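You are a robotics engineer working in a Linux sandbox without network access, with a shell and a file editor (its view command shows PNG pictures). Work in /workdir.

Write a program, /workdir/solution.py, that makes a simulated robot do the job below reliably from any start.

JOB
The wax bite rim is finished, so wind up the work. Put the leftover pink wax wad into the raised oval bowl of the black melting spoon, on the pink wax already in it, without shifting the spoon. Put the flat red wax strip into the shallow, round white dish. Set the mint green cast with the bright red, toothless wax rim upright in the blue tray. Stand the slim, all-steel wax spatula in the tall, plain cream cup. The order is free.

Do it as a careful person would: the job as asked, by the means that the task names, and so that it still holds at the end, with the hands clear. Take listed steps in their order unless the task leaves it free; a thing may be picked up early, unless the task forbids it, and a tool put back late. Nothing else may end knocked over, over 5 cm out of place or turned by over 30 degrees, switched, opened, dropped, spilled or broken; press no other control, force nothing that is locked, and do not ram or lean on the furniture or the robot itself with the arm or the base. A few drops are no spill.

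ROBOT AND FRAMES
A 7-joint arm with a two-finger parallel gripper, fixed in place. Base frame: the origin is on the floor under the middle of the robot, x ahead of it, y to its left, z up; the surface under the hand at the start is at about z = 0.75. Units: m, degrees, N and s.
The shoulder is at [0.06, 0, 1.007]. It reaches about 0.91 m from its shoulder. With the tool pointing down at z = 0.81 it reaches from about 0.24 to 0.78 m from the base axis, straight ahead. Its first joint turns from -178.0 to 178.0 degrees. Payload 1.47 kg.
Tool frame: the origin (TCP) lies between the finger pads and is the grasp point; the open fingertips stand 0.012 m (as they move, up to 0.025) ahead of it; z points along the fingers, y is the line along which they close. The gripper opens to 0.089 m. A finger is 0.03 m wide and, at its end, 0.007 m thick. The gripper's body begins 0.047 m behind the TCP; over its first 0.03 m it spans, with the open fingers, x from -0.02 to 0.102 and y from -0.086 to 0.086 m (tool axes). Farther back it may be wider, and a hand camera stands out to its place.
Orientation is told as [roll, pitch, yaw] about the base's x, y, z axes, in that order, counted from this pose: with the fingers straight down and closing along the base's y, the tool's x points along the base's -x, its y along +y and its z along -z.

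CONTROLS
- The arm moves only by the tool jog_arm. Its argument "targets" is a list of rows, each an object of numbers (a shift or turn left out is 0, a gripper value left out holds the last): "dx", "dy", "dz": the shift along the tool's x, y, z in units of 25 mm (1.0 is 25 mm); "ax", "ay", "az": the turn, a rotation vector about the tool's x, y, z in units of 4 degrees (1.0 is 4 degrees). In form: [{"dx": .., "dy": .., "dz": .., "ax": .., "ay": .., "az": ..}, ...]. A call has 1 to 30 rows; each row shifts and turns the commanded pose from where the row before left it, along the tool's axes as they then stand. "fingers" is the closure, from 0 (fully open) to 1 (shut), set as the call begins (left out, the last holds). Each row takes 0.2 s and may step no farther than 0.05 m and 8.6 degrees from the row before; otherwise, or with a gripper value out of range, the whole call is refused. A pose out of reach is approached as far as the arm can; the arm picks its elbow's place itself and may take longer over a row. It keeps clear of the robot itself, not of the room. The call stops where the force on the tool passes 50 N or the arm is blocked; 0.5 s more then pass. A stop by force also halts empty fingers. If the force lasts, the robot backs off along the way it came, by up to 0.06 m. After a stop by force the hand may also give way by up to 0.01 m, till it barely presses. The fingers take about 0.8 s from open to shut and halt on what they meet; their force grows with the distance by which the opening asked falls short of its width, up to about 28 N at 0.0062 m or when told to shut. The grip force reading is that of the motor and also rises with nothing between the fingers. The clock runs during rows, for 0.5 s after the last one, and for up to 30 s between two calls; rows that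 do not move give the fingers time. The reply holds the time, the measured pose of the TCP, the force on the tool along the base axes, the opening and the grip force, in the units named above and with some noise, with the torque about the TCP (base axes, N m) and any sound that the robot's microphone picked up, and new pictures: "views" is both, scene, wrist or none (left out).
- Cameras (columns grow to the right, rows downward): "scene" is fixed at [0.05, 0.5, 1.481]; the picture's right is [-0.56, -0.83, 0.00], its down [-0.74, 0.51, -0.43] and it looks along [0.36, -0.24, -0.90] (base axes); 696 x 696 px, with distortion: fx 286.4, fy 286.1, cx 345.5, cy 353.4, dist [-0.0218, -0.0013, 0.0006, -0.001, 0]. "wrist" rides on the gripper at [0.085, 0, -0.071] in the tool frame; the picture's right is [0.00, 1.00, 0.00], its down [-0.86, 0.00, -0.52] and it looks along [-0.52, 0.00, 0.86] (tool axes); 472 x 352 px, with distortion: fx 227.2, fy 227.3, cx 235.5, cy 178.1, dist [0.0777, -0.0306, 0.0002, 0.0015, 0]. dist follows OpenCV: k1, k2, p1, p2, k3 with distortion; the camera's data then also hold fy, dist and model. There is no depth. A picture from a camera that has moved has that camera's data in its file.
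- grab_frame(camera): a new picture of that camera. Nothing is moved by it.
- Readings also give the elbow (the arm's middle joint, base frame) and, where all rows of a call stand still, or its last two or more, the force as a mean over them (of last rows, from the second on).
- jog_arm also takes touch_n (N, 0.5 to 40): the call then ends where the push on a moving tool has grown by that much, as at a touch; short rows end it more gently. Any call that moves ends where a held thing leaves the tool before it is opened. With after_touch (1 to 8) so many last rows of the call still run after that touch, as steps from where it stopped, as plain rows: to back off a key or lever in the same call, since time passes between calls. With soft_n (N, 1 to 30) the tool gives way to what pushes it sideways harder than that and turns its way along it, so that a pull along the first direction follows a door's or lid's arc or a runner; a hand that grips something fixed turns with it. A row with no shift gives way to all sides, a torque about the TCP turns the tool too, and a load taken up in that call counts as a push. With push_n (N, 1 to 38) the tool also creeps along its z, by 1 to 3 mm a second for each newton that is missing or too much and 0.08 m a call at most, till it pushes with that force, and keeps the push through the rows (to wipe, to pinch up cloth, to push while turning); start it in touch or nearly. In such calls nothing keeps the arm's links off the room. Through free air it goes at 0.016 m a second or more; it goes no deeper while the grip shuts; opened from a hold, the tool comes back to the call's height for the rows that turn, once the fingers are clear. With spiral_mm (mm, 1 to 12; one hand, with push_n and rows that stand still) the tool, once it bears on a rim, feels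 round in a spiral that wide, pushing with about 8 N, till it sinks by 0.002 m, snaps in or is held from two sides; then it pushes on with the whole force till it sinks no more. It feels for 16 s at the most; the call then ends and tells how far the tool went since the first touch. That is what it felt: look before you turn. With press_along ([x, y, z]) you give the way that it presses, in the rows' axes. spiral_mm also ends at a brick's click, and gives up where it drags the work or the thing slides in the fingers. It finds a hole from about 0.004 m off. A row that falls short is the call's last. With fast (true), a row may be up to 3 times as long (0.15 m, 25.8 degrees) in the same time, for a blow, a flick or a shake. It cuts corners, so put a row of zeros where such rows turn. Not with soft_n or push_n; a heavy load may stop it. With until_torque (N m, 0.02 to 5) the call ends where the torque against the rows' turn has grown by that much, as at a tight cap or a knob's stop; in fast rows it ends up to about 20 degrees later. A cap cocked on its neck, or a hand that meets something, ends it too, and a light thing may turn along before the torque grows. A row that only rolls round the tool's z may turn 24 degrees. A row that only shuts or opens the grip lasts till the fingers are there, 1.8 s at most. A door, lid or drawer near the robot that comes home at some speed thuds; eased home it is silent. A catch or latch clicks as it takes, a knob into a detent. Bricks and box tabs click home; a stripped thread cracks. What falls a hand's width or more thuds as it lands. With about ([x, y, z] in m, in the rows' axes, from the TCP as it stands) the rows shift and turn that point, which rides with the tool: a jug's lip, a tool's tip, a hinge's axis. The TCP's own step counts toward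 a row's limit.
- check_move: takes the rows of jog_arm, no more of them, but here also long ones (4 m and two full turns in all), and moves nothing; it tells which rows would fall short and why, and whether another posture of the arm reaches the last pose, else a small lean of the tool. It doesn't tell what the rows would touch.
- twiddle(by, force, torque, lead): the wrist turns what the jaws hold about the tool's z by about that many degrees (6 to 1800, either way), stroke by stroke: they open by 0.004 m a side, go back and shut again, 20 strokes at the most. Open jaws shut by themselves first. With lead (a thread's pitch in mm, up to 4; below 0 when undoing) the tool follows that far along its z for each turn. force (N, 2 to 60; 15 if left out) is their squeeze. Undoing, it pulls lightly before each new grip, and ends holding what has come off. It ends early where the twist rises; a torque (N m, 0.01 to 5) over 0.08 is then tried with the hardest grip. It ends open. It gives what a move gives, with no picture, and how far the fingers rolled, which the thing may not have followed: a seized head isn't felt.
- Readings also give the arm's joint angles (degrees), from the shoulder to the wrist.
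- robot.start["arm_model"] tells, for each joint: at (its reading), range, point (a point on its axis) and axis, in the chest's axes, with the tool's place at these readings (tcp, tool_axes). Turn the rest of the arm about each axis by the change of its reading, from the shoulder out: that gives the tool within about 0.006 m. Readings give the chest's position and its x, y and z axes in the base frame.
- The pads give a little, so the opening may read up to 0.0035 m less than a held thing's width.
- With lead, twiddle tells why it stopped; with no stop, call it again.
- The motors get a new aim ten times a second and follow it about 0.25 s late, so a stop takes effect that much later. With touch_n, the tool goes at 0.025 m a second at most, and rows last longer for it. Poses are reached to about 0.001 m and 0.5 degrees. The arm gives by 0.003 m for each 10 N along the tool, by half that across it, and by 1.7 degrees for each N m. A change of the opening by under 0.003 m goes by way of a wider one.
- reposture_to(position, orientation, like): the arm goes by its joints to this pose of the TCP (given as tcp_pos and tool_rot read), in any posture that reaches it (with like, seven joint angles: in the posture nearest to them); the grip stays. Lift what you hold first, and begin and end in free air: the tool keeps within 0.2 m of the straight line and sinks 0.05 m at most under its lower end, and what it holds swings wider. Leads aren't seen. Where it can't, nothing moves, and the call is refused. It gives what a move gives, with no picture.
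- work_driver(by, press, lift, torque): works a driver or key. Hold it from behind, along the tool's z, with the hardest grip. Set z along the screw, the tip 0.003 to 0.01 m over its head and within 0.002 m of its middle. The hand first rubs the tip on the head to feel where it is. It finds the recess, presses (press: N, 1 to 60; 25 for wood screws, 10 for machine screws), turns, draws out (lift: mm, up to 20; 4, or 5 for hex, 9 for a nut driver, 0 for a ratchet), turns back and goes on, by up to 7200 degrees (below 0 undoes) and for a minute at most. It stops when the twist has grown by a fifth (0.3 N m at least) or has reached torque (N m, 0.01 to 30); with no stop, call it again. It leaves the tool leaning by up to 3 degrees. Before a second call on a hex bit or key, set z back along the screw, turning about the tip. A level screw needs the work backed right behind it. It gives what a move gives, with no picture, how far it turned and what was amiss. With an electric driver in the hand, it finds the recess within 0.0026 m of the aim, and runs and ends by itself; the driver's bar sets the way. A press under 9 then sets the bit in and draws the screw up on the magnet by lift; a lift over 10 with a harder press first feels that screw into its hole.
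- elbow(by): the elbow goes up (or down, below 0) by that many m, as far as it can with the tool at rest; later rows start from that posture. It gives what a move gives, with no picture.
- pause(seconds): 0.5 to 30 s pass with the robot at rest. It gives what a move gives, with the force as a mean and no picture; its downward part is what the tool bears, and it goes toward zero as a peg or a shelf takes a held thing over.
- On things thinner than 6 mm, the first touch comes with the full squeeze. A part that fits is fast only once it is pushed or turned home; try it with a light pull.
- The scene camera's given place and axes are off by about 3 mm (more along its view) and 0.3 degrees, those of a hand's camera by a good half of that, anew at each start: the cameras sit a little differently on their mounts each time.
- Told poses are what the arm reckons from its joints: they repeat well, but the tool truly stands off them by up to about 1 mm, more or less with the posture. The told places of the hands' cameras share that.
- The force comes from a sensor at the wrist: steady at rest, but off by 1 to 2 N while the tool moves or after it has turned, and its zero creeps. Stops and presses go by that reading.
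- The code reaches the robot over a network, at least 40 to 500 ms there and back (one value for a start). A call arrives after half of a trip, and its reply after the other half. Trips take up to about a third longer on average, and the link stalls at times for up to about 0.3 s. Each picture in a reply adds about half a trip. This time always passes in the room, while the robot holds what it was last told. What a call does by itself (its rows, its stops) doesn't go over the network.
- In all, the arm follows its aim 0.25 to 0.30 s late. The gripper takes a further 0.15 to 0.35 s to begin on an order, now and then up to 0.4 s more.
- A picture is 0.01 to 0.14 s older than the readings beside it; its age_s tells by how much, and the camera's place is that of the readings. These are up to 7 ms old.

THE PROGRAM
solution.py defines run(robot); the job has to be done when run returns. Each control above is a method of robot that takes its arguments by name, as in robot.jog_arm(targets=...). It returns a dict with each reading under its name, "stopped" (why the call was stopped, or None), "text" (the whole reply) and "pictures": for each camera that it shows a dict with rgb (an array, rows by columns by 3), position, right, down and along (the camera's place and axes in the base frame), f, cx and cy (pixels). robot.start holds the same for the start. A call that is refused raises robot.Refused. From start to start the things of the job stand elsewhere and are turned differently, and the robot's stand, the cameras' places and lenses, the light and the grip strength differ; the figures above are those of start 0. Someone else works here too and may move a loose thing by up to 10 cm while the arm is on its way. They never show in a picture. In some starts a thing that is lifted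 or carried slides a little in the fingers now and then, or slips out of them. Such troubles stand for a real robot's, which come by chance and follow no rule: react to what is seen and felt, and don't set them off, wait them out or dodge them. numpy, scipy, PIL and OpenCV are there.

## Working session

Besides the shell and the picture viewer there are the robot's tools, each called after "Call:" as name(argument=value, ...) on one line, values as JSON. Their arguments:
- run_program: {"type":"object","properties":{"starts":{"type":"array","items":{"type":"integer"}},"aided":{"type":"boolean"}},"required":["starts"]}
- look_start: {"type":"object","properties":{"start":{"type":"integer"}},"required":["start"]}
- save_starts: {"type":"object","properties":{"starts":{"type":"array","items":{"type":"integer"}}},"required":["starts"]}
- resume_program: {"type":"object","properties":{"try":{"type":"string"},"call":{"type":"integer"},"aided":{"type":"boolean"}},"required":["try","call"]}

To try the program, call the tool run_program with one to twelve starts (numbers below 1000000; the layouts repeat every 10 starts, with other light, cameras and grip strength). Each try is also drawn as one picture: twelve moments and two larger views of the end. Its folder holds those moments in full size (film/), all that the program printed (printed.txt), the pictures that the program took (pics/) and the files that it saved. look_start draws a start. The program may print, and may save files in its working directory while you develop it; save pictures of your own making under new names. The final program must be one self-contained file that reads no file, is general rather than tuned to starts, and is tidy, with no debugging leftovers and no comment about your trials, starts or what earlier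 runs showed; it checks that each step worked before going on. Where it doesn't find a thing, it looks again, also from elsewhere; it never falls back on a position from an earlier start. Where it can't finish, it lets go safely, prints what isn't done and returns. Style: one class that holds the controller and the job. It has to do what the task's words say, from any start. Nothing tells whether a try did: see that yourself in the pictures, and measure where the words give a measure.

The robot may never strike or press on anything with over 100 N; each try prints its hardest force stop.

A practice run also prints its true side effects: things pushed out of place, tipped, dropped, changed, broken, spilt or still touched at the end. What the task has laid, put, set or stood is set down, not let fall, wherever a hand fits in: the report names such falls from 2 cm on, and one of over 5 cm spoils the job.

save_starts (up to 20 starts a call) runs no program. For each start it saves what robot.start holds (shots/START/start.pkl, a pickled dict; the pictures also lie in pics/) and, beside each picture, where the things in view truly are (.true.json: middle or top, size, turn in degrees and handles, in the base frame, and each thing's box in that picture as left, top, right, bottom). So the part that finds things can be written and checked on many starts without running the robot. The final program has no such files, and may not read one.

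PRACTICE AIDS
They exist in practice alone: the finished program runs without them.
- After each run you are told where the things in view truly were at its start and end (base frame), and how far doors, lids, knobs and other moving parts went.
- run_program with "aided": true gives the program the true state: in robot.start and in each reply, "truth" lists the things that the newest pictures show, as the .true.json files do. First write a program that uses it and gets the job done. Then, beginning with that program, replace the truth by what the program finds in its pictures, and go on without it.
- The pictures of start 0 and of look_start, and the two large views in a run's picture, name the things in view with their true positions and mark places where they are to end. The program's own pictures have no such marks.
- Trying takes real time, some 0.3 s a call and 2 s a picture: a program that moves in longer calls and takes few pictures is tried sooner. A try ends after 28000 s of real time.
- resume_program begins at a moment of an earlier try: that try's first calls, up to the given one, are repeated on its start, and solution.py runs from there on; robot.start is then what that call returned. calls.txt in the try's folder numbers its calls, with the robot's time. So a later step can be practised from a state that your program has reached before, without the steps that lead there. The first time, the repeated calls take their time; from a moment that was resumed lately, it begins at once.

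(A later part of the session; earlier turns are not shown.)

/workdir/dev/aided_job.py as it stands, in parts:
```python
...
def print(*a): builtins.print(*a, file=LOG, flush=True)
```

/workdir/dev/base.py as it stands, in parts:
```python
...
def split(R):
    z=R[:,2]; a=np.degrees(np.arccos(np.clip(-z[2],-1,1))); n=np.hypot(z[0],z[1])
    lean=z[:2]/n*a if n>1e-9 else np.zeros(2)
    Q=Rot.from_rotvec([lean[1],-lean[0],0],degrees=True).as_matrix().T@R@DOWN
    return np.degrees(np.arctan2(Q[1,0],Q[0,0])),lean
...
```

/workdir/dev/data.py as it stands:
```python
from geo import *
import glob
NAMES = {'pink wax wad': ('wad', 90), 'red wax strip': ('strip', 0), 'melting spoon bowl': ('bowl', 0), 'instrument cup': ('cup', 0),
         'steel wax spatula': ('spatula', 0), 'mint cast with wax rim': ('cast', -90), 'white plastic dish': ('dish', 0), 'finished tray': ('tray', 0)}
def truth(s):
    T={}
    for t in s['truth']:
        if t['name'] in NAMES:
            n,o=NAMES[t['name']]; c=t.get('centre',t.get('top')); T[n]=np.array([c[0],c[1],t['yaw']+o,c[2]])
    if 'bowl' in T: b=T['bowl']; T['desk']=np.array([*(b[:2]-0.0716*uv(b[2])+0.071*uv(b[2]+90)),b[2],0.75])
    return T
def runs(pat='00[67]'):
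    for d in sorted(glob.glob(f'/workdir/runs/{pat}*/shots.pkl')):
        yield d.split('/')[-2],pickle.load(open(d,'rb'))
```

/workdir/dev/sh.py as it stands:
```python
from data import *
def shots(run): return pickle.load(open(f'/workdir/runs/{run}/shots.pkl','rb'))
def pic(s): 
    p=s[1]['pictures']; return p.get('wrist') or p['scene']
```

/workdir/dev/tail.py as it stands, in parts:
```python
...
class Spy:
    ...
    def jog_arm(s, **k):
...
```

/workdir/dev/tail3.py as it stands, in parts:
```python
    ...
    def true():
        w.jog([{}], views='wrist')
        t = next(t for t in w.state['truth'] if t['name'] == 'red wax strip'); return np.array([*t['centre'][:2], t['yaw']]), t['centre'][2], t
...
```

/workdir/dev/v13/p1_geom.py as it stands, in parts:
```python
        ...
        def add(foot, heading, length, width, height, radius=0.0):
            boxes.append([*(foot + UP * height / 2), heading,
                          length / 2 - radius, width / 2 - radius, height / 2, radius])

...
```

Call:
run_program(starts=[2110,3121,4132,5143,6154,7165,8176,9187,10198,11209])

```text
start 2110: the program ran to its end; ended at 313 s after 160 calls; force stops 0; side effects: none; picture: runs/027_start2110/film.png
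truly, at the start (base frame, m): pink wax wad middle [0.216, 0.509, 0.76], turned -164.0 degrees; melting spoon bowl top [0.387, 0.282, 0.815], turned -45.0 degrees; red wax strip middle [0.53, 0.187, 0.752], turned -142.0 degrees; white plastic dish middle [0.222, 0.628, 0.758], turned -131.0 degrees; mint cast with wax rim middle [0.391, 0.453, 0.766], turned 59.0 degrees; finished tray top [0.018, 0.598, 0.754], turned 141.0 degrees; steel wax spatula middle [0.517, 0.339, 0.754], turned -21.0 degrees; instrument cup middle [0.361, 0.089, 0.798], turned -114.0 degrees; beige note middle [0.452, 0.598, 1.012], turned -45.0 degrees; yellow note middle [0.37, 0.679, 1.027], turned -45.0 degrees; cream note middle [0.504, 0.536, 1.012], turned -45.0 degrees; wax melting spoon middle [0.351, 0.313, 0.787], turned -45.0 degrees; white note middle [0.656, 0.392, 1.012], turned -45.0 degrees
truly, at the end (base frame, m): pink wax wad middle [0.388, 0.282, 0.828], turned -139.0 degrees; melting spoon bowl top [0.387, 0.282, 0.815], turned -45.0 degrees; red wax strip middle [0.222, 0.626, 0.756], turned -74.0 degrees; white plastic dish middle [0.222, 0.628, 0.758], turned -131.0 degrees; mint cast with wax rim middle [0.021, 0.599, 0.769], turned 51.0 degrees; finished tray top [0.018, 0.598, 0.754], turned 141.0 degrees; steel wax spatula middle [0.361, 0.074, 0.826], turned -87.0 degrees; instrument cup middle [0.361, 0.089, 0.798], turned -114.0 degrees; torch head middle [0.69, 0.23, 0.828], turned -45.0 degrees; wax melting spoon middle [0.351, 0.313, 0.787], turned -45.0 degrees; alcohol torch bottle middle [0.689, 0.231, 0.807], turned -45.0 degrees; cream note middle [0.504, 0.536, 1.012], turned -45.0 degrees; wick holder middle [0.554, 0.457, 0.777], turned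 -45.0 degrees; beige note middle [0.452, 0.598, 1.012], turned -45.0 degrees; steel spirit lamp middle [0.554, 0.457, 0.767], turned -45.0 degrees; oilcloth mat middle [0.498, 0.47, 0.75], turned -45.0 degrees
truly, parts that move: tooth case lid turns from 0 (shut) to 150 (open) degrees: -0 at the start, -0 to -0 on the way, -0 at the end; tooth case lid turns from 0 (shut) to 150 (open) degrees: -0 at the start, -0 to -0 on the way, -0 at the end; tooth case lid turns from 0 (shut) to 150 (open) degrees: -0 at the start, -0 to -0 on the way, -0 at the end; tooth case lid turns from 0 (shut) to 150 (open) degrees: -0 at the start, -0 to -0 on the way, -0 at the end; tooth case lid turns from 0 (shut) to 150 (open) degrees: -0 at the start, -0 to -0 on the way, -0 at the end; tooth case lid turns from 0 (shut) to 150 (open) degrees: -0 at the start, -0 to -0 on the way, -0 at the end; tooth case lid turns from 0 (shut) to 150 (open) degrees: -0 at the start, -0 to -0 on the way, -0 at the end; tooth case lid turns from 0 (shut) to 150 (open) degrees: -0 at the start, -0 to -0 on the way, -0 at the end

start 3121: the program ran to its end; ended at 303 s after 165 calls; force stops 0; side effects: none; picture: runs/027_start3121/film.png
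truly, at the start (base frame, m): pink wax wad middle [0.209, 0.356, 0.76], turned 165.0 degrees; melting spoon bowl top [0.422, 0.388, 0.815], turned -45.0 degrees; red wax strip middle [0.331, 0.276, 0.752], turned 138.0 degrees; white plastic dish middle [0.178, 0.768, 0.758], turned -5.0 degrees; mint cast with wax rim middle [0.42, 0.618, 0.766], turned 147.0 degrees; finished tray top [0.028, 0.646, 0.754], turned -104.0 degrees; steel wax spatula middle [0.611, 0.482, 0.754], turned -137.0 degrees; instrument cup middle [0.502, 0.296, 0.798], turned 78.0 degrees; blue job tray middle [0.028, 0.646, 0.765], turned -104.0 degrees; wax melting spoon middle [0.387, 0.419, 0.787], turned -45.0 degrees
truly, at the end (base frame, m): pink wax wad middle [0.419, 0.389, 0.828], turned 51.0 degrees; melting spoon bowl top [0.422, 0.388, 0.815], turned -45.0 degrees; red wax strip middle [0.178, 0.769, 0.756], turned -130.0 degrees; white plastic dish middle [0.178, 0.768, 0.758], turned -5.0 degrees; mint cast with wax rim middle [0.03, 0.648, 0.769], turned 167.0 degrees; finished tray top [0.028, 0.647, 0.754], turned -104.0 degrees; steel wax spatula middle [0.498, 0.31, 0.826], turned 104.0 degrees; instrument cup middle [0.502, 0.296, 0.798], turned 78.0 degrees; wax melting spoon middle [0.387, 0.419, 0.787], turned -45.0 degrees; torch head middle [0.725, 0.336, 0.828], turned -45.0 degrees; white note middle [0.691, 0.498, 1.012], turned -45.0 degrees; alcohol torch bottle middle [0.725, 0.337, 0.807], turned -45.0 degrees
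truly, parts that move: tooth case lid turns from 0 (shut) to 150 (open) degrees: -0 at the start, -0 to -0 on the way, -0 at the end; tooth case lid turns from 0 (shut) to 150 (open) degrees: -0 at the start, -0 to -0 on the way, -0 at the end; tooth case lid turns from 0 (shut) to 150 (open) degrees: -0 at the start, -0 to -0 on the way, -0 at the end; tooth case lid turns from 0 (shut) to 150 (open) degrees: -0 at the start, -0 to -0 on the way, -0 at the end; tooth case lid turns from 0 (shut) to 150 (open) degrees: -0 at the start, -0 to -0 on the way, -0 at the end; lighter button slides from 0 (shut) to 4 (open) mm: -0 at the start, -0 to -0 on the way, -0 at the end; tooth case lid turns from 0 (shut) to 150 (open) degrees: -0 at the start, -0 to -0 on the way, -0 at the end; tooth case lid turns from 0 (shut) to 150 (open) degrees: -0 at the start, -0 to -0 on the way, -0 at the end

start 4132: the program ran to its end; ended at 332 s after 185 calls; force stops 0; side effects: none; picture: runs/027_start4132/film.png
truly, at the start (base frame, m): pink wax wad middle [0.326, 0.186, 0.76], turned 92.0 degrees; melting spoon bowl top [0.387, 0.353, 0.815], turned -45.0 degrees; red wax strip middle [0.226, 0.301, 0.752], turned 141.0 degrees; white plastic dish middle [0.145, 0.761, 0.758], turned 15.0 degrees; mint cast with wax rim middle [0.399, 0.601, 0.766], turned 0.0 degrees; finished tray top [0.117, 0.479, 0.754], turned 84.0 degrees; steel wax spatula middle [0.455, 0.456, 0.754], turned 133.0 degrees; instrument cup middle [0.426, 0.216, 0.798], turned -72.0 degrees; blue job tray middle [0.117, 0.479, 0.765], turned 84.0 degrees; wax melting spoon middle [0.351, 0.384, 0.787], turned -45.0 degrees
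truly, at the end (base frame, m): pink wax wad middle [0.386, 0.351, 0.828], turned 42.0 degrees; melting spoon bowl top [0.387, 0.353, 0.815], turned -45.0 degrees; red wax strip middle [0.143, 0.752, 0.756], turned -97.0 degrees; white plastic dish middle [0.145, 0.761, 0.758], turned 15.0 degrees; mint cast with wax rim middle [0.121, 0.479, 0.769], turned -6.0 degrees; finished tray top [0.117, 0.479, 0.754], turned 84.0 degrees; steel wax spatula middle [0.418, 0.228, 0.826], turned 120.0 degrees; instrument cup middle [0.426, 0.216, 0.798], turned -72.0 degrees; torch head middle [0.69, 0.301, 0.828], turned -45.0 degrees; alcohol torch bottle middle [0.689, 0.301, 0.807], turned -45.0 degrees; wax melting spoon middle [0.351, 0.384, 0.787], turned -45.0 degrees; cream note middle [0.504, 0.606, 1.012], turned -45.0 degrees
truly, parts that move: tooth case lid turns from 0 (shut) to 150 (open) degrees: -0 at the start, -0 to -0 on the way, -0 at the end; tooth case lid turns from 0 (shut) to 150 (open) degrees: -0 at the start, -0 to -0 on the way, -0 at the end; tooth case lid turns from 0 (shut) to 150 (open) degrees: -0 at the start, -0 to -0 on the way, -0 at the end; tooth case lid turns from 0 (shut) to 150 (open) degrees: -0 at the start, -0 to -0 on the way, -0 at the end; tooth case lid turns from 0 (shut) to 150 (open) degrees: -0 at the start, -0 to -0 on the way, -0 at the end; tooth case lid turns from 0 (shut) to 150 (open) degrees: -0 at the start, -0 to -0 on the way, -0 at the end; tooth case lid turns from 0 (shut) to 150 (open) degrees: -0 at the start, -0 to -0 on the way, -0 at the end; tooth case lid turns from 0 (shut) to 150 (open) degrees: -0 at the start, -0 to -0 on the way, -0 at the end

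start 5143: the program ran to its end; ended at 330 s after 172 calls; force stops 0; side effects: none; picture: runs/027_start5143/film.png
truly, at the start (base frame, m): pink wax wad middle [0.149, 0.301, 0.76], turned 55.0 degrees; melting spoon bowl top [0.387, 0.282, 0.815], turned -45.0 degrees; red wax strip middle [0.409, 0.145, 0.752], turned -120.0 degrees; white plastic dish middle [0.209, 0.672, 0.758], turned -11.0 degrees; mint cast with wax rim middle [0.407, 0.521, 0.766], turned 171.0 degrees; finished tray top [0.116, 0.45, 0.754], turned -170.0 degrees; steel wax spatula middle [0.474, 0.363, 0.754], turned 111.0 degrees; instrument cup middle [0.528, 0.189, 0.798], turned -121.0 degrees; torch head middle [0.69, 0.23, 0.828], turned -45.0 degrees; white note middle [0.656, 0.392, 1.012], turned -45.0 degrees; alcohol torch bottle middle [0.689, 0.231, 0.807], turned -45.0 degrees
truly, at the end (base frame, m): pink wax wad middle [0.386, 0.283, 0.828], turned 49.0 degrees; melting spoon bowl top [0.387, 0.282, 0.815], turned -45.0 degrees; red wax strip middle [0.208, 0.67, 0.756], turned -72.0 degrees; white plastic dish middle [0.209, 0.672, 0.758], turned -11.0 degrees; mint cast with wax rim middle [0.117, 0.45, 0.769], turned 101.0 degrees; finished tray top [0.116, 0.45, 0.754], turned -170.0 degrees; steel wax spatula middle [0.527, 0.204, 0.826], turned 93.0 degrees; instrument cup middle [0.528, 0.189, 0.798], turned -121.0 degrees; torch head middle [0.69, 0.23, 0.828], turned -45.0 degrees; white note middle [0.656, 0.392, 1.012], turned -45.0 degrees; alcohol torch bottle middle [0.689, 0.231, 0.807], turned -45.0 degrees; wax melting spoon middle [0.351, 0.313, 0.787], turned -45.0 degrees; cream note middle [0.504, 0.536, 1.012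], turned -45.0 degrees; wax sheet box middle [0.778, 0.425, 1.073], turned -45.0 degrees; wax sheet box middle [0.778, 0.425, 1.101], turned -42.0 degrees
truly, parts that move: tooth case lid turns from 0 (shut) to 150 (open) degrees: -0 at the start, -0 to -0 on the way, -0 at the end; tooth case lid turns from 0 (shut) to 150 (open) degrees: -0 at the start, -0 to -0 on the way, -0 at the end; tooth case lid turns from 0 (shut) to 150 (open) degrees: -0 at the start, -0 to -0 on the way, -0 at the end; tooth case lid turns from 0 (shut) to 150 (open) degrees: -0 at the start, -0 to -0 on the way, -0 at the end; tooth case lid turns from 0 (shut) to 150 (open) degrees: -0 at the start, -0 to -0 on the way, -0 at the end; tooth case lid turns from 0 (shut) to 150 (open) degrees: -0 at the start, -0 to -0 on the way, -0 at the end; tooth case lid turns from 0 (shut) to 150 (open) degrees: -0 at the start, -0 to -0 on the way, -0 at the end; tooth case lid turns from 0 (shut) to 150 (open) degrees: -0 at the start, -0 to -0 on the way, -0 at the end

start 6154: the program ran to its end; ended at 605 s after 282 calls; force stops 0; side effects: none; picture: runs/027_start6154/film.png
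truly, at the start (base frame, m): pink wax wad middle [0.346, 0.427, 0.76], turned -71.0 degrees; melting spoon bowl top [0.458, 0.282, 0.815], turned -45.0 degrees; red wax strip middle [0.44, 0.188, 0.752], turned -112.0 degrees; white plastic dish middle [0.275, 0.714, 0.758], turned 142.0 degrees; mint cast with wax rim middle [0.411, 0.547, 0.766], turned 73.0 degrees; finished tray top [0.124, 0.639, 0.754], turned 29.0 degrees; steel wax spatula middle [0.605, 0.301, 0.754], turned -57.0 degrees; instrument cup middle [0.498, 0.136, 0.798], turned 4.0 degrees; cream note middle [0.575, 0.536, 1.012], turned -45.0 degrees; wax melting spoon middle [0.422, 0.313, 0.787], turned -45.0 degrees; white note middle [0.727, 0.392, 1.012], turned -45.0 degrees; beige note middle [0.523, 0.598, 1.012], turned -45.0 degrees; cream study cast middle [0.705, 0.549, 1.074], turned -31.0 degrees; yellow note middle [0.441, 0.679, 1.027], turned -45.0 degrees; blue study cast middle [0.641, 0.613, 1.071], turned -43.0 degrees; torch head middle [0.761, 0.23, 0.828], turned -45.0 degrees
truly, at the end (base frame, m): pink wax wad middle [0.459, 0.283, 0.828], turned -134.0 degrees; melting spoon bowl top [0.458, 0.282, 0.815], turned -45.0 degrees; red wax strip middle [0.276, 0.714, 0.756], turned -77.0 degrees; white plastic dish middle [0.275, 0.714, 0.758], turned 142.0 degrees; mint cast with wax rim middle [0.125, 0.638, 0.769], turned -150.0 degrees; finished tray top [0.124, 0.639, 0.754], turned 29.0 degrees; steel wax spatula middle [0.54, 0.197, 0.826], turned 94.0 degrees; instrument cup middle [0.541, 0.182, 0.798], turned 9.0 degrees; wax melting spoon middle [0.422, 0.313, 0.787], turned -45.0 degrees; torch head middle [0.761, 0.23, 0.828], turned -45.0 degrees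; white note middle [0.727, 0.392, 1.012], turned -45.0 degrees; alcohol torch bottle middle [0.76, 0.231, 0.807], turned -45.0 degrees; cream note middle [0.575, 0.536, 1.012], turned -45.0 degrees
truly, parts that move: tooth case lid turns from 0 (shut) to 150 (open) degrees: -0 at the start, -0 to -0 on the way, -0 at the end; tooth case lid turns from 0 (shut) to 150 (open) degrees: -0 at the start, -0 to -0 on the way, -0 at the end; tooth case lid turns from 0 (shut) to 150 (open) degrees: -0 at the start, -0 to -0 on the way, -0 at the end; tooth case lid turns from 0 (shut) to 150 (open) degrees: -0 at the start, -0 to -0 on the way, -0 at the end; tooth case lid turns from 0 (shut) to 150 (open) degrees: -0 at the start, -0 to -0 on the way, -0 at the end; tooth case lid turns from 0 (shut) to 150 (open) degrees: -0 at the start, -0 to -0 on the way, -0 at the end; tooth case lid turns from 0 (shut) to 150 (open) degrees: -0 at the start, -0 to -0 on the way, -0 at the end

start 7165: the program ran to its end; ended at 352 s after 212 calls; force stops 0; side effects: none; picture: runs/027_start7165/film.png
truly, at the start (base frame, m): pink wax wad middle [0.298, 0.51, 0.76], turned -51.0 degrees; melting spoon bowl top [0.422, 0.317, 0.815], turned -45.0 degrees; red wax strip middle [0.428, 0.393, 0.752], turned -64.0 degrees; white plastic dish middle [0.23, 0.717, 0.758], turned -97.0 degrees; mint cast with wax rim middle [0.419, 0.526, 0.766], turned 79.0 degrees; finished tray top [0.109, 0.518, 0.754], turned 34.0 degrees; steel wax spatula middle [0.526, 0.41, 0.754], turned 153.0 degrees; instrument cup middle [0.479, 0.234, 0.798], turned -135.0 degrees
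truly, at the end (base frame, m): pink wax wad middle [0.424, 0.318, 0.828], turned -132.0 degrees; melting spoon bowl top [0.422, 0.317, 0.815], turned -45.0 degrees; red wax strip middle [0.232, 0.713, 0.756], turned -73.0 degrees; white plastic dish middle [0.23, 0.717, 0.758], turned -97.0 degrees; mint cast with wax rim middle [0.108, 0.519, 0.769], turned 124.0 degrees; finished tray top [0.109, 0.518, 0.754], turned 34.0 degrees; steel wax spatula middle [0.476, 0.249, 0.826], turned 99.0 degrees; instrument cup middle [0.479, 0.234, 0.798], turned -135.0 degrees; wax melting spoon middle [0.387, 0.349, 0.787], turned -45.0 degrees; white note middle [0.691, 0.427, 1.012], turned -45.0 degrees; torch head middle [0.725, 0.265, 0.828], turned -45.0 degrees; cream note middle [0.539, 0.571, 1.012], turned -45.0 degrees; alcohol torch bottle middle [0.725, 0.266, 0.807], turned -45.0 degrees; beige note middle [0.488, 0.633, 1.012], turned -45.0 degrees; wick holder middle [0.59, 0.492, 0.777], turned -45.0 degrees
truly, parts that move: tooth case lid turns from 0 (shut) to 150 (open) degrees: -0 at the start, -0 to -0 on the way, -0 at the end; tooth case lid turns from 0 (shut) to 150 (open) degrees: -0 at the start, -0 to -0 on the way, -0 at the end; tooth case lid turns from 0 (shut) to 150 (open) degrees: -0 at the start, -0 to -0 on the way, -0 at the end; tooth case lid turns from 0 (shut) to 150 (open) degrees: -0 at the start, -0 to -0 on the way, -0 at the end; tooth case lid turns from 0 (shut) to 150 (open) degrees: -0 at the start, -0 to -0 on the way, -0 at the end; tooth case lid turns from 0 (shut) to 150 (open) degrees: -0 at the start, -0 to -0 on the way, -0 at the end; tooth case lid turns from 0 (shut) to 150 (open) degrees: -0 at the start,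 -0 to -0 on the way, -0 at the end; tooth case lid turns from 0 (shut) to 150 (open) degrees: -0 at the start, -0 to -0 on the way, -0 at the end
Lost the hold on the wad; it will be taken up anew.

start 8176: the program ran to its end; ended at 314 s after 179 calls; force stops 0; side effects: none; picture: runs/027_start8176/film.png
truly, at the start (base frame, m): pink wax wad middle [0.264, 0.4, 0.76], turned 60.0 degrees; melting spoon bowl top [0.422, 0.317, 0.815], turned -45.0 degrees; red wax strip middle [0.305, 0.441, 0.752], turned -112.0 degrees; white plastic dish middle [0.22, 0.716, 0.758], turned -116.0 degrees; mint cast with wax rim middle [0.449, 0.505, 0.766], turned 28.0 degrees; finished tray top [0.116, 0.496, 0.754], turned -21.0 degrees; steel wax spatula middle [0.542, 0.363, 0.754], turned 125.0 degrees; instrument cup middle [0.424, 0.15, 0.798], turned 91.0 degrees; white note middle [0.691, 0.427, 1.012], turned -45.0 degrees; cream note middle [0.539, 0.571, 1.012], turned -45.0 degrees; beige note middle [0.488, 0.633, 1.012], turned -45.0 degrees; wax melting spoon middle [0.387, 0.349, 0.787], turned -45.0 degrees; cream study cast middle [0.67, 0.585, 1.074], turned -31.0 degrees; torch head middle [0.725, 0.265, 0.828], turned -45.0 degrees; blue study cast middle [0.606, 0.649, 1.071], turned -43.0 degrees; wax sheet box middle [0.813, 0.46, 1.101], turned -42.0 degrees
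truly, at the end (base frame, m): pink wax wad middle [0.42, 0.318, 0.828], turned 51.0 degrees; melting spoon bowl top [0.422, 0.317, 0.815], turned -45.0 degrees; red wax strip middle [0.218, 0.711, 0.756], turned -102.0 degrees; white plastic dish middle [0.22, 0.716, 0.758], turned -116.0 degrees; mint cast with wax rim middle [0.116, 0.497, 0.769], turned -22.0 degrees; finished tray top [0.116, 0.496, 0.754], turned -21.0 degrees; steel wax spatula middle [0.433, 0.131, 0.831], turned 113.0 degrees; instrument cup middle [0.424, 0.15, 0.798], turned 91.0 degrees; wax melting spoon middle [0.387, 0.349, 0.787], turned -45.0 degrees; white note middle [0.691, 0.427, 1.012], turned -45.0 degrees; torch head middle [0.725, 0.265, 0.828], turned -45.0 degrees; cream note middle [0.539, 0.571, 1.012], turned -45.0 degrees; alcohol torch bottle middle [0.725, 0.266, 0.807], turned -45.0 degrees; beige note middle [0.488, 0.633, 1.012], turned -45.0 degrees; wick holder middle [0.59, 0.492, 0.777], turned -45.0 degrees
truly, parts that move: tooth case lid turns from 0 (shut) to 150 (open) degrees: -0 at the start, -0 to -0 on the way, -0 at the end; tooth case lid turns from 0 (shut) to 150 (open) degrees: -0 at the start, -0 to -0 on the way, -0 at the end; tooth case lid turns from 0 (shut) to 150 (open) degrees: -0 at the start, -0 to -0 on the way, -0 at the end; tooth case lid turns from 0 (shut) to 150 (open) degrees: -0 at the start, -0 to -0 on the way, -0 at the end

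start 9187: the program ran to its end; ended at 387 s after 224 calls; force stops 0; side effects: wax plate tipped; picture: runs/027_start9187/film.png
truly, at the start (base frame, m): pink wax wad middle [0.363, 0.269, 0.76], turned -74.0 degrees; melting spoon bowl top [0.523, -0.025, 0.815], turned -90.0 degrees; red wax strip middle [0.381, 0.067, 0.752], turned 93.0 degrees; white plastic dish middle [0.66, 0.386, 0.758], turned -123.0 degrees; mint cast with wax rim middle [0.672, 0.202, 0.766], turned -5.0 degrees; finished tray top [0.424, 0.458, 0.754], turned -100.0 degrees; steel wax spatula middle [0.63, -0.07, 0.754], turned -97.0 degrees; instrument cup middle [0.448, -0.158, 0.798], turned -102.0 degrees; blue job tray middle [0.424, 0.458, 0.765], turned -100.0 degrees
truly, at the end (base frame, m): pink wax wad middle [0.522, -0.025, 0.829], turned 171.0 degrees; melting spoon bowl top [0.523, -0.025, 0.815], turned -90.0 degrees; red wax strip middle [0.654, 0.382, 0.756], turned 33.0 degrees; white plastic dish middle [0.66, 0.386, 0.758], turned -123.0 degrees; mint cast with wax rim middle [0.427, 0.457, 0.769], turned -10.0 degrees; finished tray top [0.424, 0.458, 0.754], turned -100.0 degrees; steel wax spatula middle [0.445, -0.173, 0.826], turned -100.0 degrees; instrument cup middle [0.448, -0.158, 0.798], turned -102.0 degrees; white note middle [0.791, -0.137, 1.012], turned -90.0 degrees; wax melting spoon middle [0.52, 0.023, 0.787], turned -90.0 degrees; torch head middle [0.7, -0.276, 0.828], turned -90.0 degrees; cream note middle [0.785, 0.072, 1.012], turned -90.0 degrees; alcohol torch bottle middle [0.7, -0.275, 0.807], turned -90.0 degrees; beige note middle [0.793, 0.153, 1.012], turned -90.0 degrees; wick holder middle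 [0.765, -0.019, 0.777], turned -90.0 degrees; cream study cast middle [0.887, -0.011, 1.074], turned -76.0 degrees
truly, parts that move: tooth case lid turns from 0 (shut) to 150 (open) degrees: -0 at the start, -0 to -0 on the way, -0 at the end; tooth case lid turns from 0 (shut) to 150 (open) degrees: -0 at the start, -0 to -0 on the way, -0 at the end; tooth case lid turns from 0 (shut) to 150 (open) degrees: -0 at the start, -0 to -0 on the way, -0 at the end; tooth case lid turns from 0 (shut) to 150 (open) degrees: -0 at the start, -0 to -0 on the way, -0 at the end; tooth case lid turns from 0 (shut) to 150 (open) degrees: -0 at the start, -0 to -0 on the way, -0 at the end
Lost the hold on the cast; it will be taken up anew.
Lost the hold on the wad; it will be taken up anew.

start 10198: the program ran to its end; ended at 338 s after 162 calls; force stops 0; side effects: none; picture: runs/027_start10198/film.png
truly, at the start (base frame, m): pink wax wad middle [0.359, 0.228, 0.76], turned 115.0 degrees; melting spoon bowl top [0.523, -0.075, 0.815], turned -90.0 degrees; red wax strip middle [0.366, -0.083, 0.752], turned 155.0 degrees; white plastic dish middle [0.632, 0.297, 0.758], turned 4.0 degrees; mint cast with wax rim middle [0.653, 0.104, 0.766], turned 53.0 degrees; finished tray top [0.455, 0.451, 0.754], turned -169.0 degrees; steel wax spatula middle [0.649, -0.126, 0.754], turned 94.0 degrees; instrument cup middle [0.534, -0.223, 0.798], turned 151.0 degrees; wax melting spoon middle [0.52, -0.027, 0.787], turned -90.0 degrees
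truly, at the end (base frame, m): pink wax wad middle [0.521, -0.074, 0.828], turned 5.0 degrees; melting spoon bowl top [0.523, -0.075, 0.815], turned -90.0 degrees; red wax strip middle [0.632, 0.296, 0.756], turned -152.0 degrees; white plastic dish middle [0.632, 0.297, 0.758], turned 4.0 degrees; mint cast with wax rim middle [0.455, 0.449, 0.769], turned 101.0 degrees; finished tray top [0.455, 0.451, 0.754], turned -169.0 degrees; steel wax spatula middle [0.544, -0.212, 0.826], turned -133.0 degrees; instrument cup middle [0.534, -0.223, 0.798], turned 151.0 degrees; torch head middle [0.7, -0.326, 0.828], turned -90.0 degrees; white note middle [0.791, -0.187, 1.012], turned -90.0 degrees; wax melting spoon middle [0.52, -0.027, 0.787], turned -90.0 degrees; alcohol torch bottle middle [0.7, -0.325, 0.807], turned -90.0 degrees; cream note middle [0.785, 0.022, 1.012], turned -90.0 degrees
truly, parts that move: tooth case lid turns from 0 (shut) to 150 (open) degrees: -0 at the start, -0 to -0 on the way, -0 at the end; tooth case lid turns from 0 (shut) to 150 (open) degrees: -0 at the start, -0 to -0 on the way, -0 at the end; tooth case lid turns from 0 (shut) to 150 (open) degrees: -0 at the start, -0 to -0 on the way, -0 at the end; tooth case lid turns from 0 (shut) to 150 (open) degrees: -0 at the start, -0 to -0 on the way, -0 at the end; tooth case lid turns from 0 (shut) to 150 (open) degrees: -0 at the start, -0 to -0 on the way, -0 at the end; tooth case lid turns from 0 (shut) to 150 (open) degrees: -0 at the start, -0 to -0 on the way, -0 at the end; tooth case lid turns from 0 (shut) to 150 (open) degrees: -0 at the start, -0 to -0 on the way, -0 at the end; tooth case lid turns from 0 (shut) to 150 (open) degrees: -0 at the start, -0 to -0 on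 the way, -0 at the end

start 11209: the program ran to its end; ended at 311 s after 162 calls; force stops 0; side effects: none; picture: runs/027_start11209/film.png
truly, at the start (base frame, m): pink wax wad middle [0.544, 0.256, 0.76], turned 119.0 degrees; melting spoon bowl top [0.493, 0.317, 0.815], turned -45.0 degrees; red wax strip middle [0.364, 0.46, 0.752], turned 161.0 degrees; white plastic dish middle [0.275, 0.703, 0.758], turned 131.0 degrees; mint cast with wax rim middle [0.519, 0.479, 0.766], turned -131.0 degrees; finished tray top [0.129, 0.6, 0.754], turned -93.0 degrees; steel wax spatula middle [0.638, 0.39, 0.754], turned 140.0 degrees; instrument cup middle [0.406, 0.219, 0.798], turned 127.0 degrees; blue job tray middle [0.129, 0.6, 0.765], turned -93.0 degrees
truly, at the end (base frame, m): pink wax wad middle [0.492, 0.318, 0.828], turned -132.0 degrees; melting spoon bowl top [0.493, 0.317, 0.815], turned -45.0 degrees; red wax strip middle [0.274, 0.703, 0.756], turned -168.0 degrees; white plastic dish middle [0.276, 0.703, 0.758], turned 131.0 degrees; mint cast with wax rim middle [0.129, 0.599, 0.769], turned -92.0 degrees; finished tray top [0.129, 0.6, 0.754], turned -93.0 degrees; steel wax spatula middle [0.416, 0.207, 0.826], turned 124.0 degrees; instrument cup middle [0.406, 0.219, 0.798], turned 127.0 degrees; wax melting spoon middle [0.457, 0.349, 0.787], turned -45.0 degrees; cream note middle [0.61, 0.571, 1.012], turned -45.0 degrees; white note middle [0.762, 0.427, 1.012], turned -45.0 degrees; beige note middle [0.558, 0.633, 1.012], turned -45.0 degrees
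truly, parts that move: tooth case lid turns from 0 (shut) to 150 (open) degrees: -0 at the start, -0 to -0 on the way, -0 at the end; tooth case lid turns from 0 (shut) to 150 (open) degrees: -0 at the start, -0 to -0 on the way, -0 at the end; tooth case lid turns from 0 (shut) to 150 (open) degrees: -0 at the start, -0 to -0 on the way, -0 at the end; tooth case lid turns from 0 (shut) to 150 (open) degrees: -0 at the start, -0 to -0 on the way, -0 at the end; tooth case lid turns from 0 (shut) to 150 (open) degrees: -0 at the start, -0 to -0 on the way, -0 at the end; lighter button slides from 0 (shut) to 4 (open) mm: -0 at the start, -0 to -0 on the way, -0 at the end
```

View /workdir/runs/027_start9187/film.png

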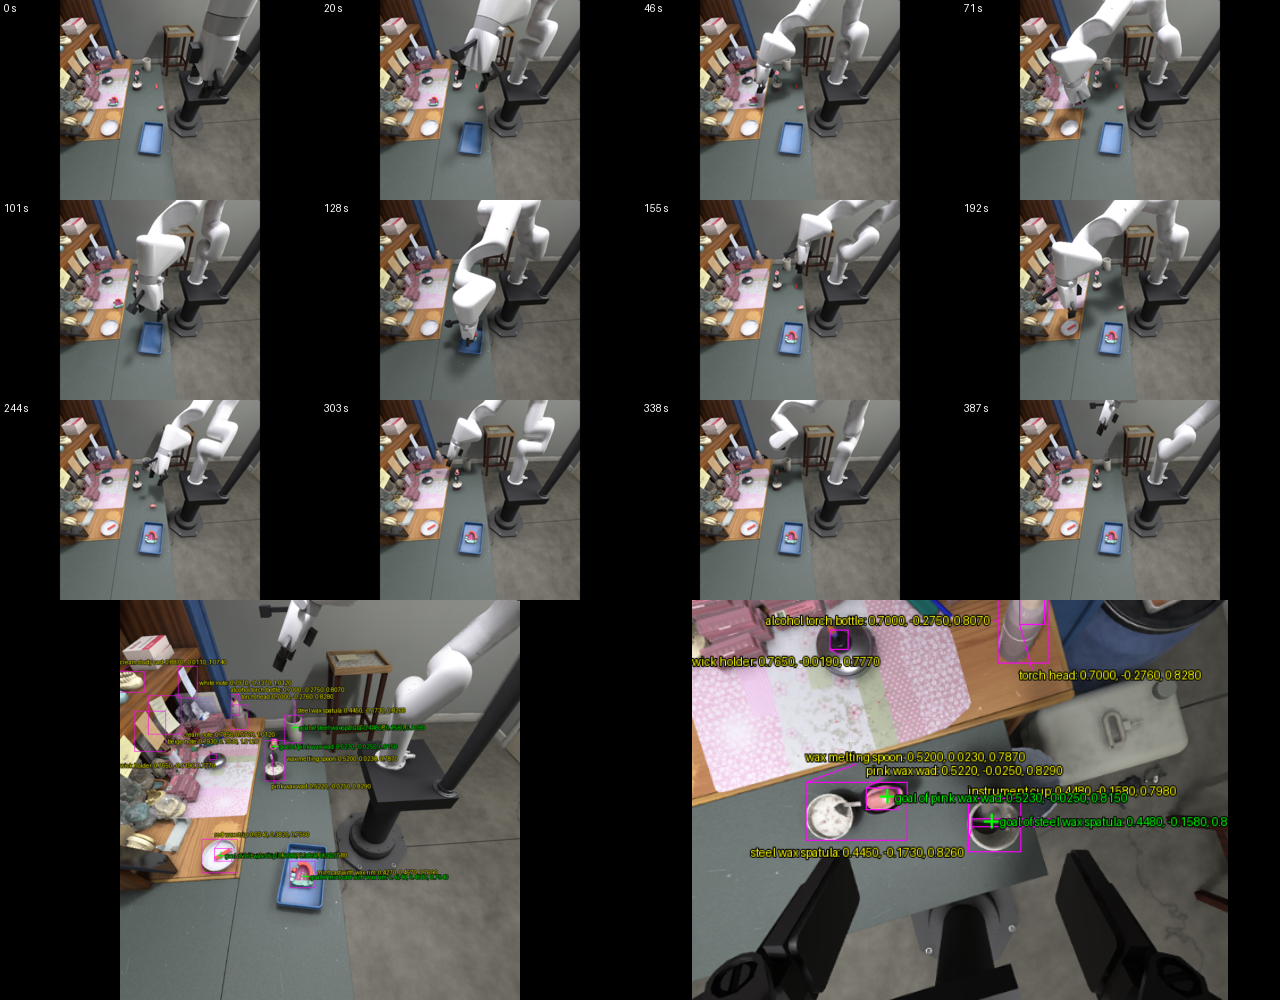

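```bash
cd /workdir; grep -l "wax plate" shots/*/pics/*.true.json | head -3; python - <<'E'
import json,glob
seen=set()
for f in sorted(glob.glob('shots/*/pics/*.true.json')):
    d=json.load(open(f)); d=d if isinstance(d,list) else d.get('things',d)
    for t in d:
        st=int(f.split('/')[1])
        if 'plate' in t['name'] and (st%10) not in seen: seen.add(st%10); print(f,t)
names=set()
for f in glob.glob('shots/*/pics/*.true.json'):
    d=json.load(open(f)); d=d if isinstance(d,list) else d.get('things',d)
    names|={t['name'] for t in d}
print(sorted(names))
E
ls runs/027_start9187/pics | grep png | tr '\n' ' '
```

```text
['alcohol torch bottle', 'beige note', 'blue job tray', 'blue study cast', 'cream note', 'cream study cast', 'finished tray', 'instrument cup', 'melting spoon bowl', 'mint cast with wax rim', 'oilcloth mat', 'pink wax wad', 'red wax strip', 'steel wax spatula', 'torch head', 'wax melting spoon', 'white note', 'white plastic dish', 'wick holder', 'yellow note', 'yellow study cast']
000_scene.png 000_wrist.png 001_scene.png 005_wrist.png 007_wrist.png 010_wrist.png 012_wrist.png 014_wrist.png 018_wrist.png 021_wrist.png 023_wrist.png 026_wrist.png 033_wrist.png 037_wrist.png 051_wrist.png 054_wrist.png 056_wrist.png 059_wrist.png 062_wrist.png 064_wrist.png 072_wrist.png 075_wrist.png 086_wrist.png 095_wrist.png 098_wrist.png 100_wrist.png 107_wrist.png 112_wrist.png 122_wrist.png 133_wrist.png 135_wrist.png 137_wrist.png 144_wrist.png 148_wrist.png 153_wrist.png 157_wrist.png 160_wrist.png 162_wrist.png 164_wrist.png 166_wrist.png 169_wrist.png 171_wrist.png 177_wrist.png 181_wrist.png 186_wrist.png 191_wrist.png 195_wrist.png 211_wrist.png 213_wrist.png 215_wrist.png 222_wrist.png 227_wrist.png 237_scene.png 241_scene.png 251_wrist.png 253_wrist.png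 255_wrist.png 257_wrist.png 259_wrist.png 
```

```bash
cd /workdir/runs/027_start9187/pics; python - <<'E'
import cv2,numpy as np
ims=[]
for n in (137,144,148,153,166,169,171,177,181,191,213,257):
    im=cv2.imread('%03d_wrist.png'%n)[60:340,96:376].copy(); cv2.putText(im,str(n),(3,14),0,.5,(0,255,255),1); ims.append(im)
cv2.imwrite('/tmp/m.png',np.vstack([np.hstack(ims[i:i+4]) for i in (0,4,8)]))
E
cd /workdir/dev; python - <<'E'
from sh import *
import glob
for d in sorted(glob.glob('/workdir/runs/0[12]*/shots.pkl')):
    run=d.split('/')[-2]
    if run<'017': continue
    S=shots(run); out={}
    for s in S:
        for t in s[1].get('truth',[]):
            if t['name'] in('pink wax wad','red wax strip'):
                L=out.setdefault(t['name'].split()[-1],[]); v=round(t['tilt']/20)*20
                if not L or L[-1]!=v: L.append(v)
    if any(max(v)>40 for v in out.values()): print(run,out)
E
```

```text
022_start71 {'wad': [0, 180], 'strip': [0, 20]}
023_start71 {'wad': [0, 180], 'strip': [0, 20]}
```

View /tmp/m.png

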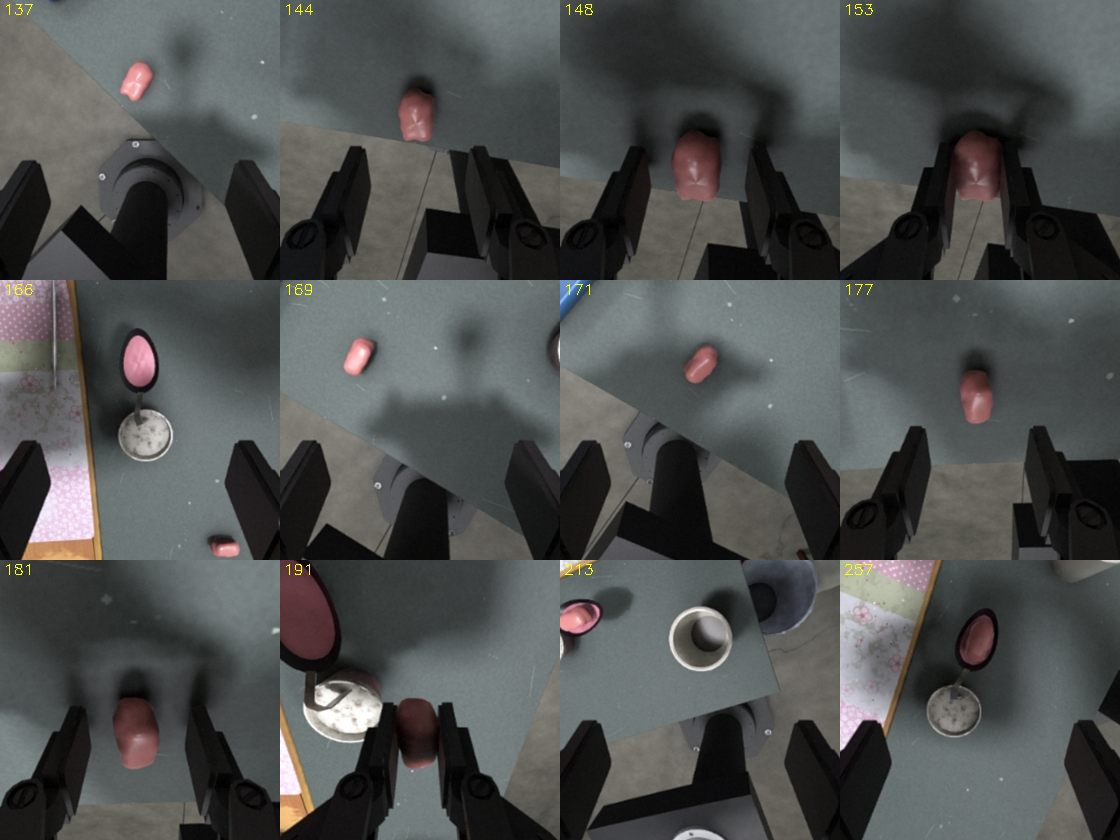

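```bash
cd /workdir; sed -n 146,162p runs/027_start9187/calls.txt | tr '\n' ';'; cat > solution.py <<'E'
def run(robot):
    s = robot.jog_arm(targets=[{}], views="both")
    print([(t["name"], t.get("centre"), t.get("tilt")) for t in s["truth"] if "wax" in t["name"]])
E
```

```text
146 255.1 s jog_arm;147 256.1 s jog_arm;148 256.9 s jog_arm;149 259.9 s jog_arm;150 260.9 s jog_arm;151 261.8 s jog_arm;152 263.6 s jog_arm;153 264.4 s jog_arm;154 266.0 s jog_arm;155 266.8 s jog_arm;156 267.6 s jog_arm;157 268.7 s jog_arm;158 268.8 s check_move;159 272.9 s jog_arm;160 273.7 s jog_arm;161 274.0 s check_move;162 275.4 s jog_arm;
```

Call:
resume_program(try="027_start9187", call=144, aided=true)

```text
start 9187: the program ran to its end; ended at 253 s after 1 calls; force stops 0; side effects: wax plate tipped; picture: runs/028_start9187/film.png
truly, at the start (base frame, m): pink wax wad middle [0.363, 0.269, 0.76], turned -74.0 degrees; melting spoon bowl top [0.523, -0.025, 0.815], turned -90.0 degrees; red wax strip middle [0.381, 0.067, 0.752], turned 93.0 degrees; white plastic dish middle [0.66, 0.386, 0.758], turned -123.0 degrees; mint cast with wax rim middle [0.672, 0.202, 0.766], turned -5.0 degrees; finished tray top [0.424, 0.458, 0.754], turned -100.0 degrees; steel wax spatula middle [0.63, -0.07, 0.754], turned -97.0 degrees; instrument cup middle [0.448, -0.158, 0.798], turned -102.0 degrees; blue job tray middle [0.424, 0.458, 0.765], turned -100.0 degrees
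truly, at the end (base frame, m): pink wax wad middle [0.412, 0.259, 0.763], turned -111.0 degrees; melting spoon bowl top [0.523, -0.025, 0.815], turned -90.0 degrees; red wax strip middle [0.654, 0.382, 0.756], turned 33.0 degrees; white plastic dish middle [0.66, 0.386, 0.758], turned -123.0 degrees; mint cast with wax rim middle [0.427, 0.457, 0.769], turned -10.0 degrees; finished tray top [0.424, 0.458, 0.754], turned -100.0 degrees; steel wax spatula middle [0.63, -0.07, 0.754], turned -97.0 degrees; instrument cup middle [0.448, -0.158, 0.798], turned -102.0 degrees; blue job tray middle [0.424, 0.458, 0.765], turned -100.0 degrees; wax melting spoon middle [0.52, 0.023, 0.787], turned -90.0 degrees; yellow note middle [0.792, 0.268, 1.027], turned -90.0 degrees; beige note middle [0.793, 0.153, 1.012], turned -90.0 degrees; oilcloth mat middle [0.734, 0.03, 0.75], turned -90.0 degrees
truly, parts that move: tooth case lid turns from 0 (shut) to 150 (open) degrees: -0 at the start, -0 to -0 on the way, -0 at the end; tooth case lid turns from 0 (shut) to 150 (open) degrees: -0 at the start, -0 to -0 on the way, -0 at the end; tooth case lid turns from 0 (shut) to 150 (open) degrees: -0 at the start, -0 to -0 on the way, -0 at the end; tooth case lid turns from 0 (shut) to 150 (open) degrees: -0 at the start, -0 to -0 on the way, -0 at the end; tooth case lid turns from 0 (shut) to 150 (open) degrees: -0 at the start, -0 to -0 on the way, -0 at the end
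[('pink wax wad', [0.412, 0.259, 0.763], 69), ('red wax strip', [0.654, 0.382, 0.756], 0), ('mint cast with wax rim', [0.427, 0.457, 0.769], 0), ('steel wax spatula', [0.63, -0.07, 0.754], 0), ('wax melting spoon', [0.52, 0.023, 0.787], 0)]
```

Call:
resume_program(try="027_start9187", call=171, aided=true)

```text
start 9187: the program ran to its end; ended at 286 s after 1 calls; force stops 0; side effects: wax plate tipped; wax plate is still touched; picture: runs/029_start9187/film.png
truly, at the start (base frame, m): pink wax wad middle [0.363, 0.269, 0.76], turned -74.0 degrees; melting spoon bowl top [0.523, -0.025, 0.815], turned -90.0 degrees; red wax strip middle [0.381, 0.067, 0.752], turned 93.0 degrees; white plastic dish middle [0.66, 0.386, 0.758], turned -123.0 degrees; mint cast with wax rim middle [0.672, 0.202, 0.766], turned -5.0 degrees; finished tray top [0.424, 0.458, 0.754], turned -100.0 degrees; steel wax spatula middle [0.63, -0.07, 0.754], turned -97.0 degrees; instrument cup middle [0.448, -0.158, 0.798], turned -102.0 degrees; blue job tray middle [0.424, 0.458, 0.765], turned -100.0 degrees
truly, at the end (base frame, m): pink wax wad middle [0.525, -0.023, 0.837], turned 164.0 degrees; melting spoon bowl top [0.523, -0.025, 0.815], turned -90.0 degrees; red wax strip middle [0.654, 0.382, 0.756], turned 33.0 degrees; white plastic dish middle [0.66, 0.386, 0.758], turned -123.0 degrees; mint cast with wax rim middle [0.427, 0.457, 0.769], turned -10.0 degrees; finished tray top [0.424, 0.458, 0.754], turned -100.0 degrees; steel wax spatula middle [0.63, -0.07, 0.754], turned -97.0 degrees; instrument cup middle [0.448, -0.158, 0.798], turned -102.0 degrees; wax melting spoon middle [0.52, 0.023, 0.787], turned -90.0 degrees;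 oilcloth mat middle [0.734, 0.03, 0.75], turned -90.0 degrees; wick holder middle [0.765, -0.019, 0.777], turned -90.0 degrees; steel spirit lamp middle [0.765, -0.019, 0.767], turned -90.0 degrees; torch head middle [0.7, -0.276, 0.828], turned -90.0 degrees; alcohol torch bottle middle [0.7, -0.275, 0.807], turned -90.0 degrees; cream note middle [0.785, 0.072, 1.012], turned -90.0 degrees; teal lighter middle [0.812, -0.146, 0.757], turned 31.0 degrees
truly, parts that move: tooth case lid turns from 0 (shut) to 150 (open) degrees: -0 at the start, -0 to -0 on the way, -0 at the end; tooth case lid turns from 0 (shut) to 150 (open) degrees: -0 at the start, -0 to -0 on the way, -0 at the end
[('pink wax wad', [0.525, -0.023, 0.837], 70), ('red wax strip', [0.654, 0.382, 0.756], 0), ('mint cast with wax rim', [0.427, 0.457, 0.769], 0), ('steel wax spatula', [0.63, -0.07, 0.754], 0), ('wax melting spoon', [0.52, 0.023, 0.787], 0)]
```

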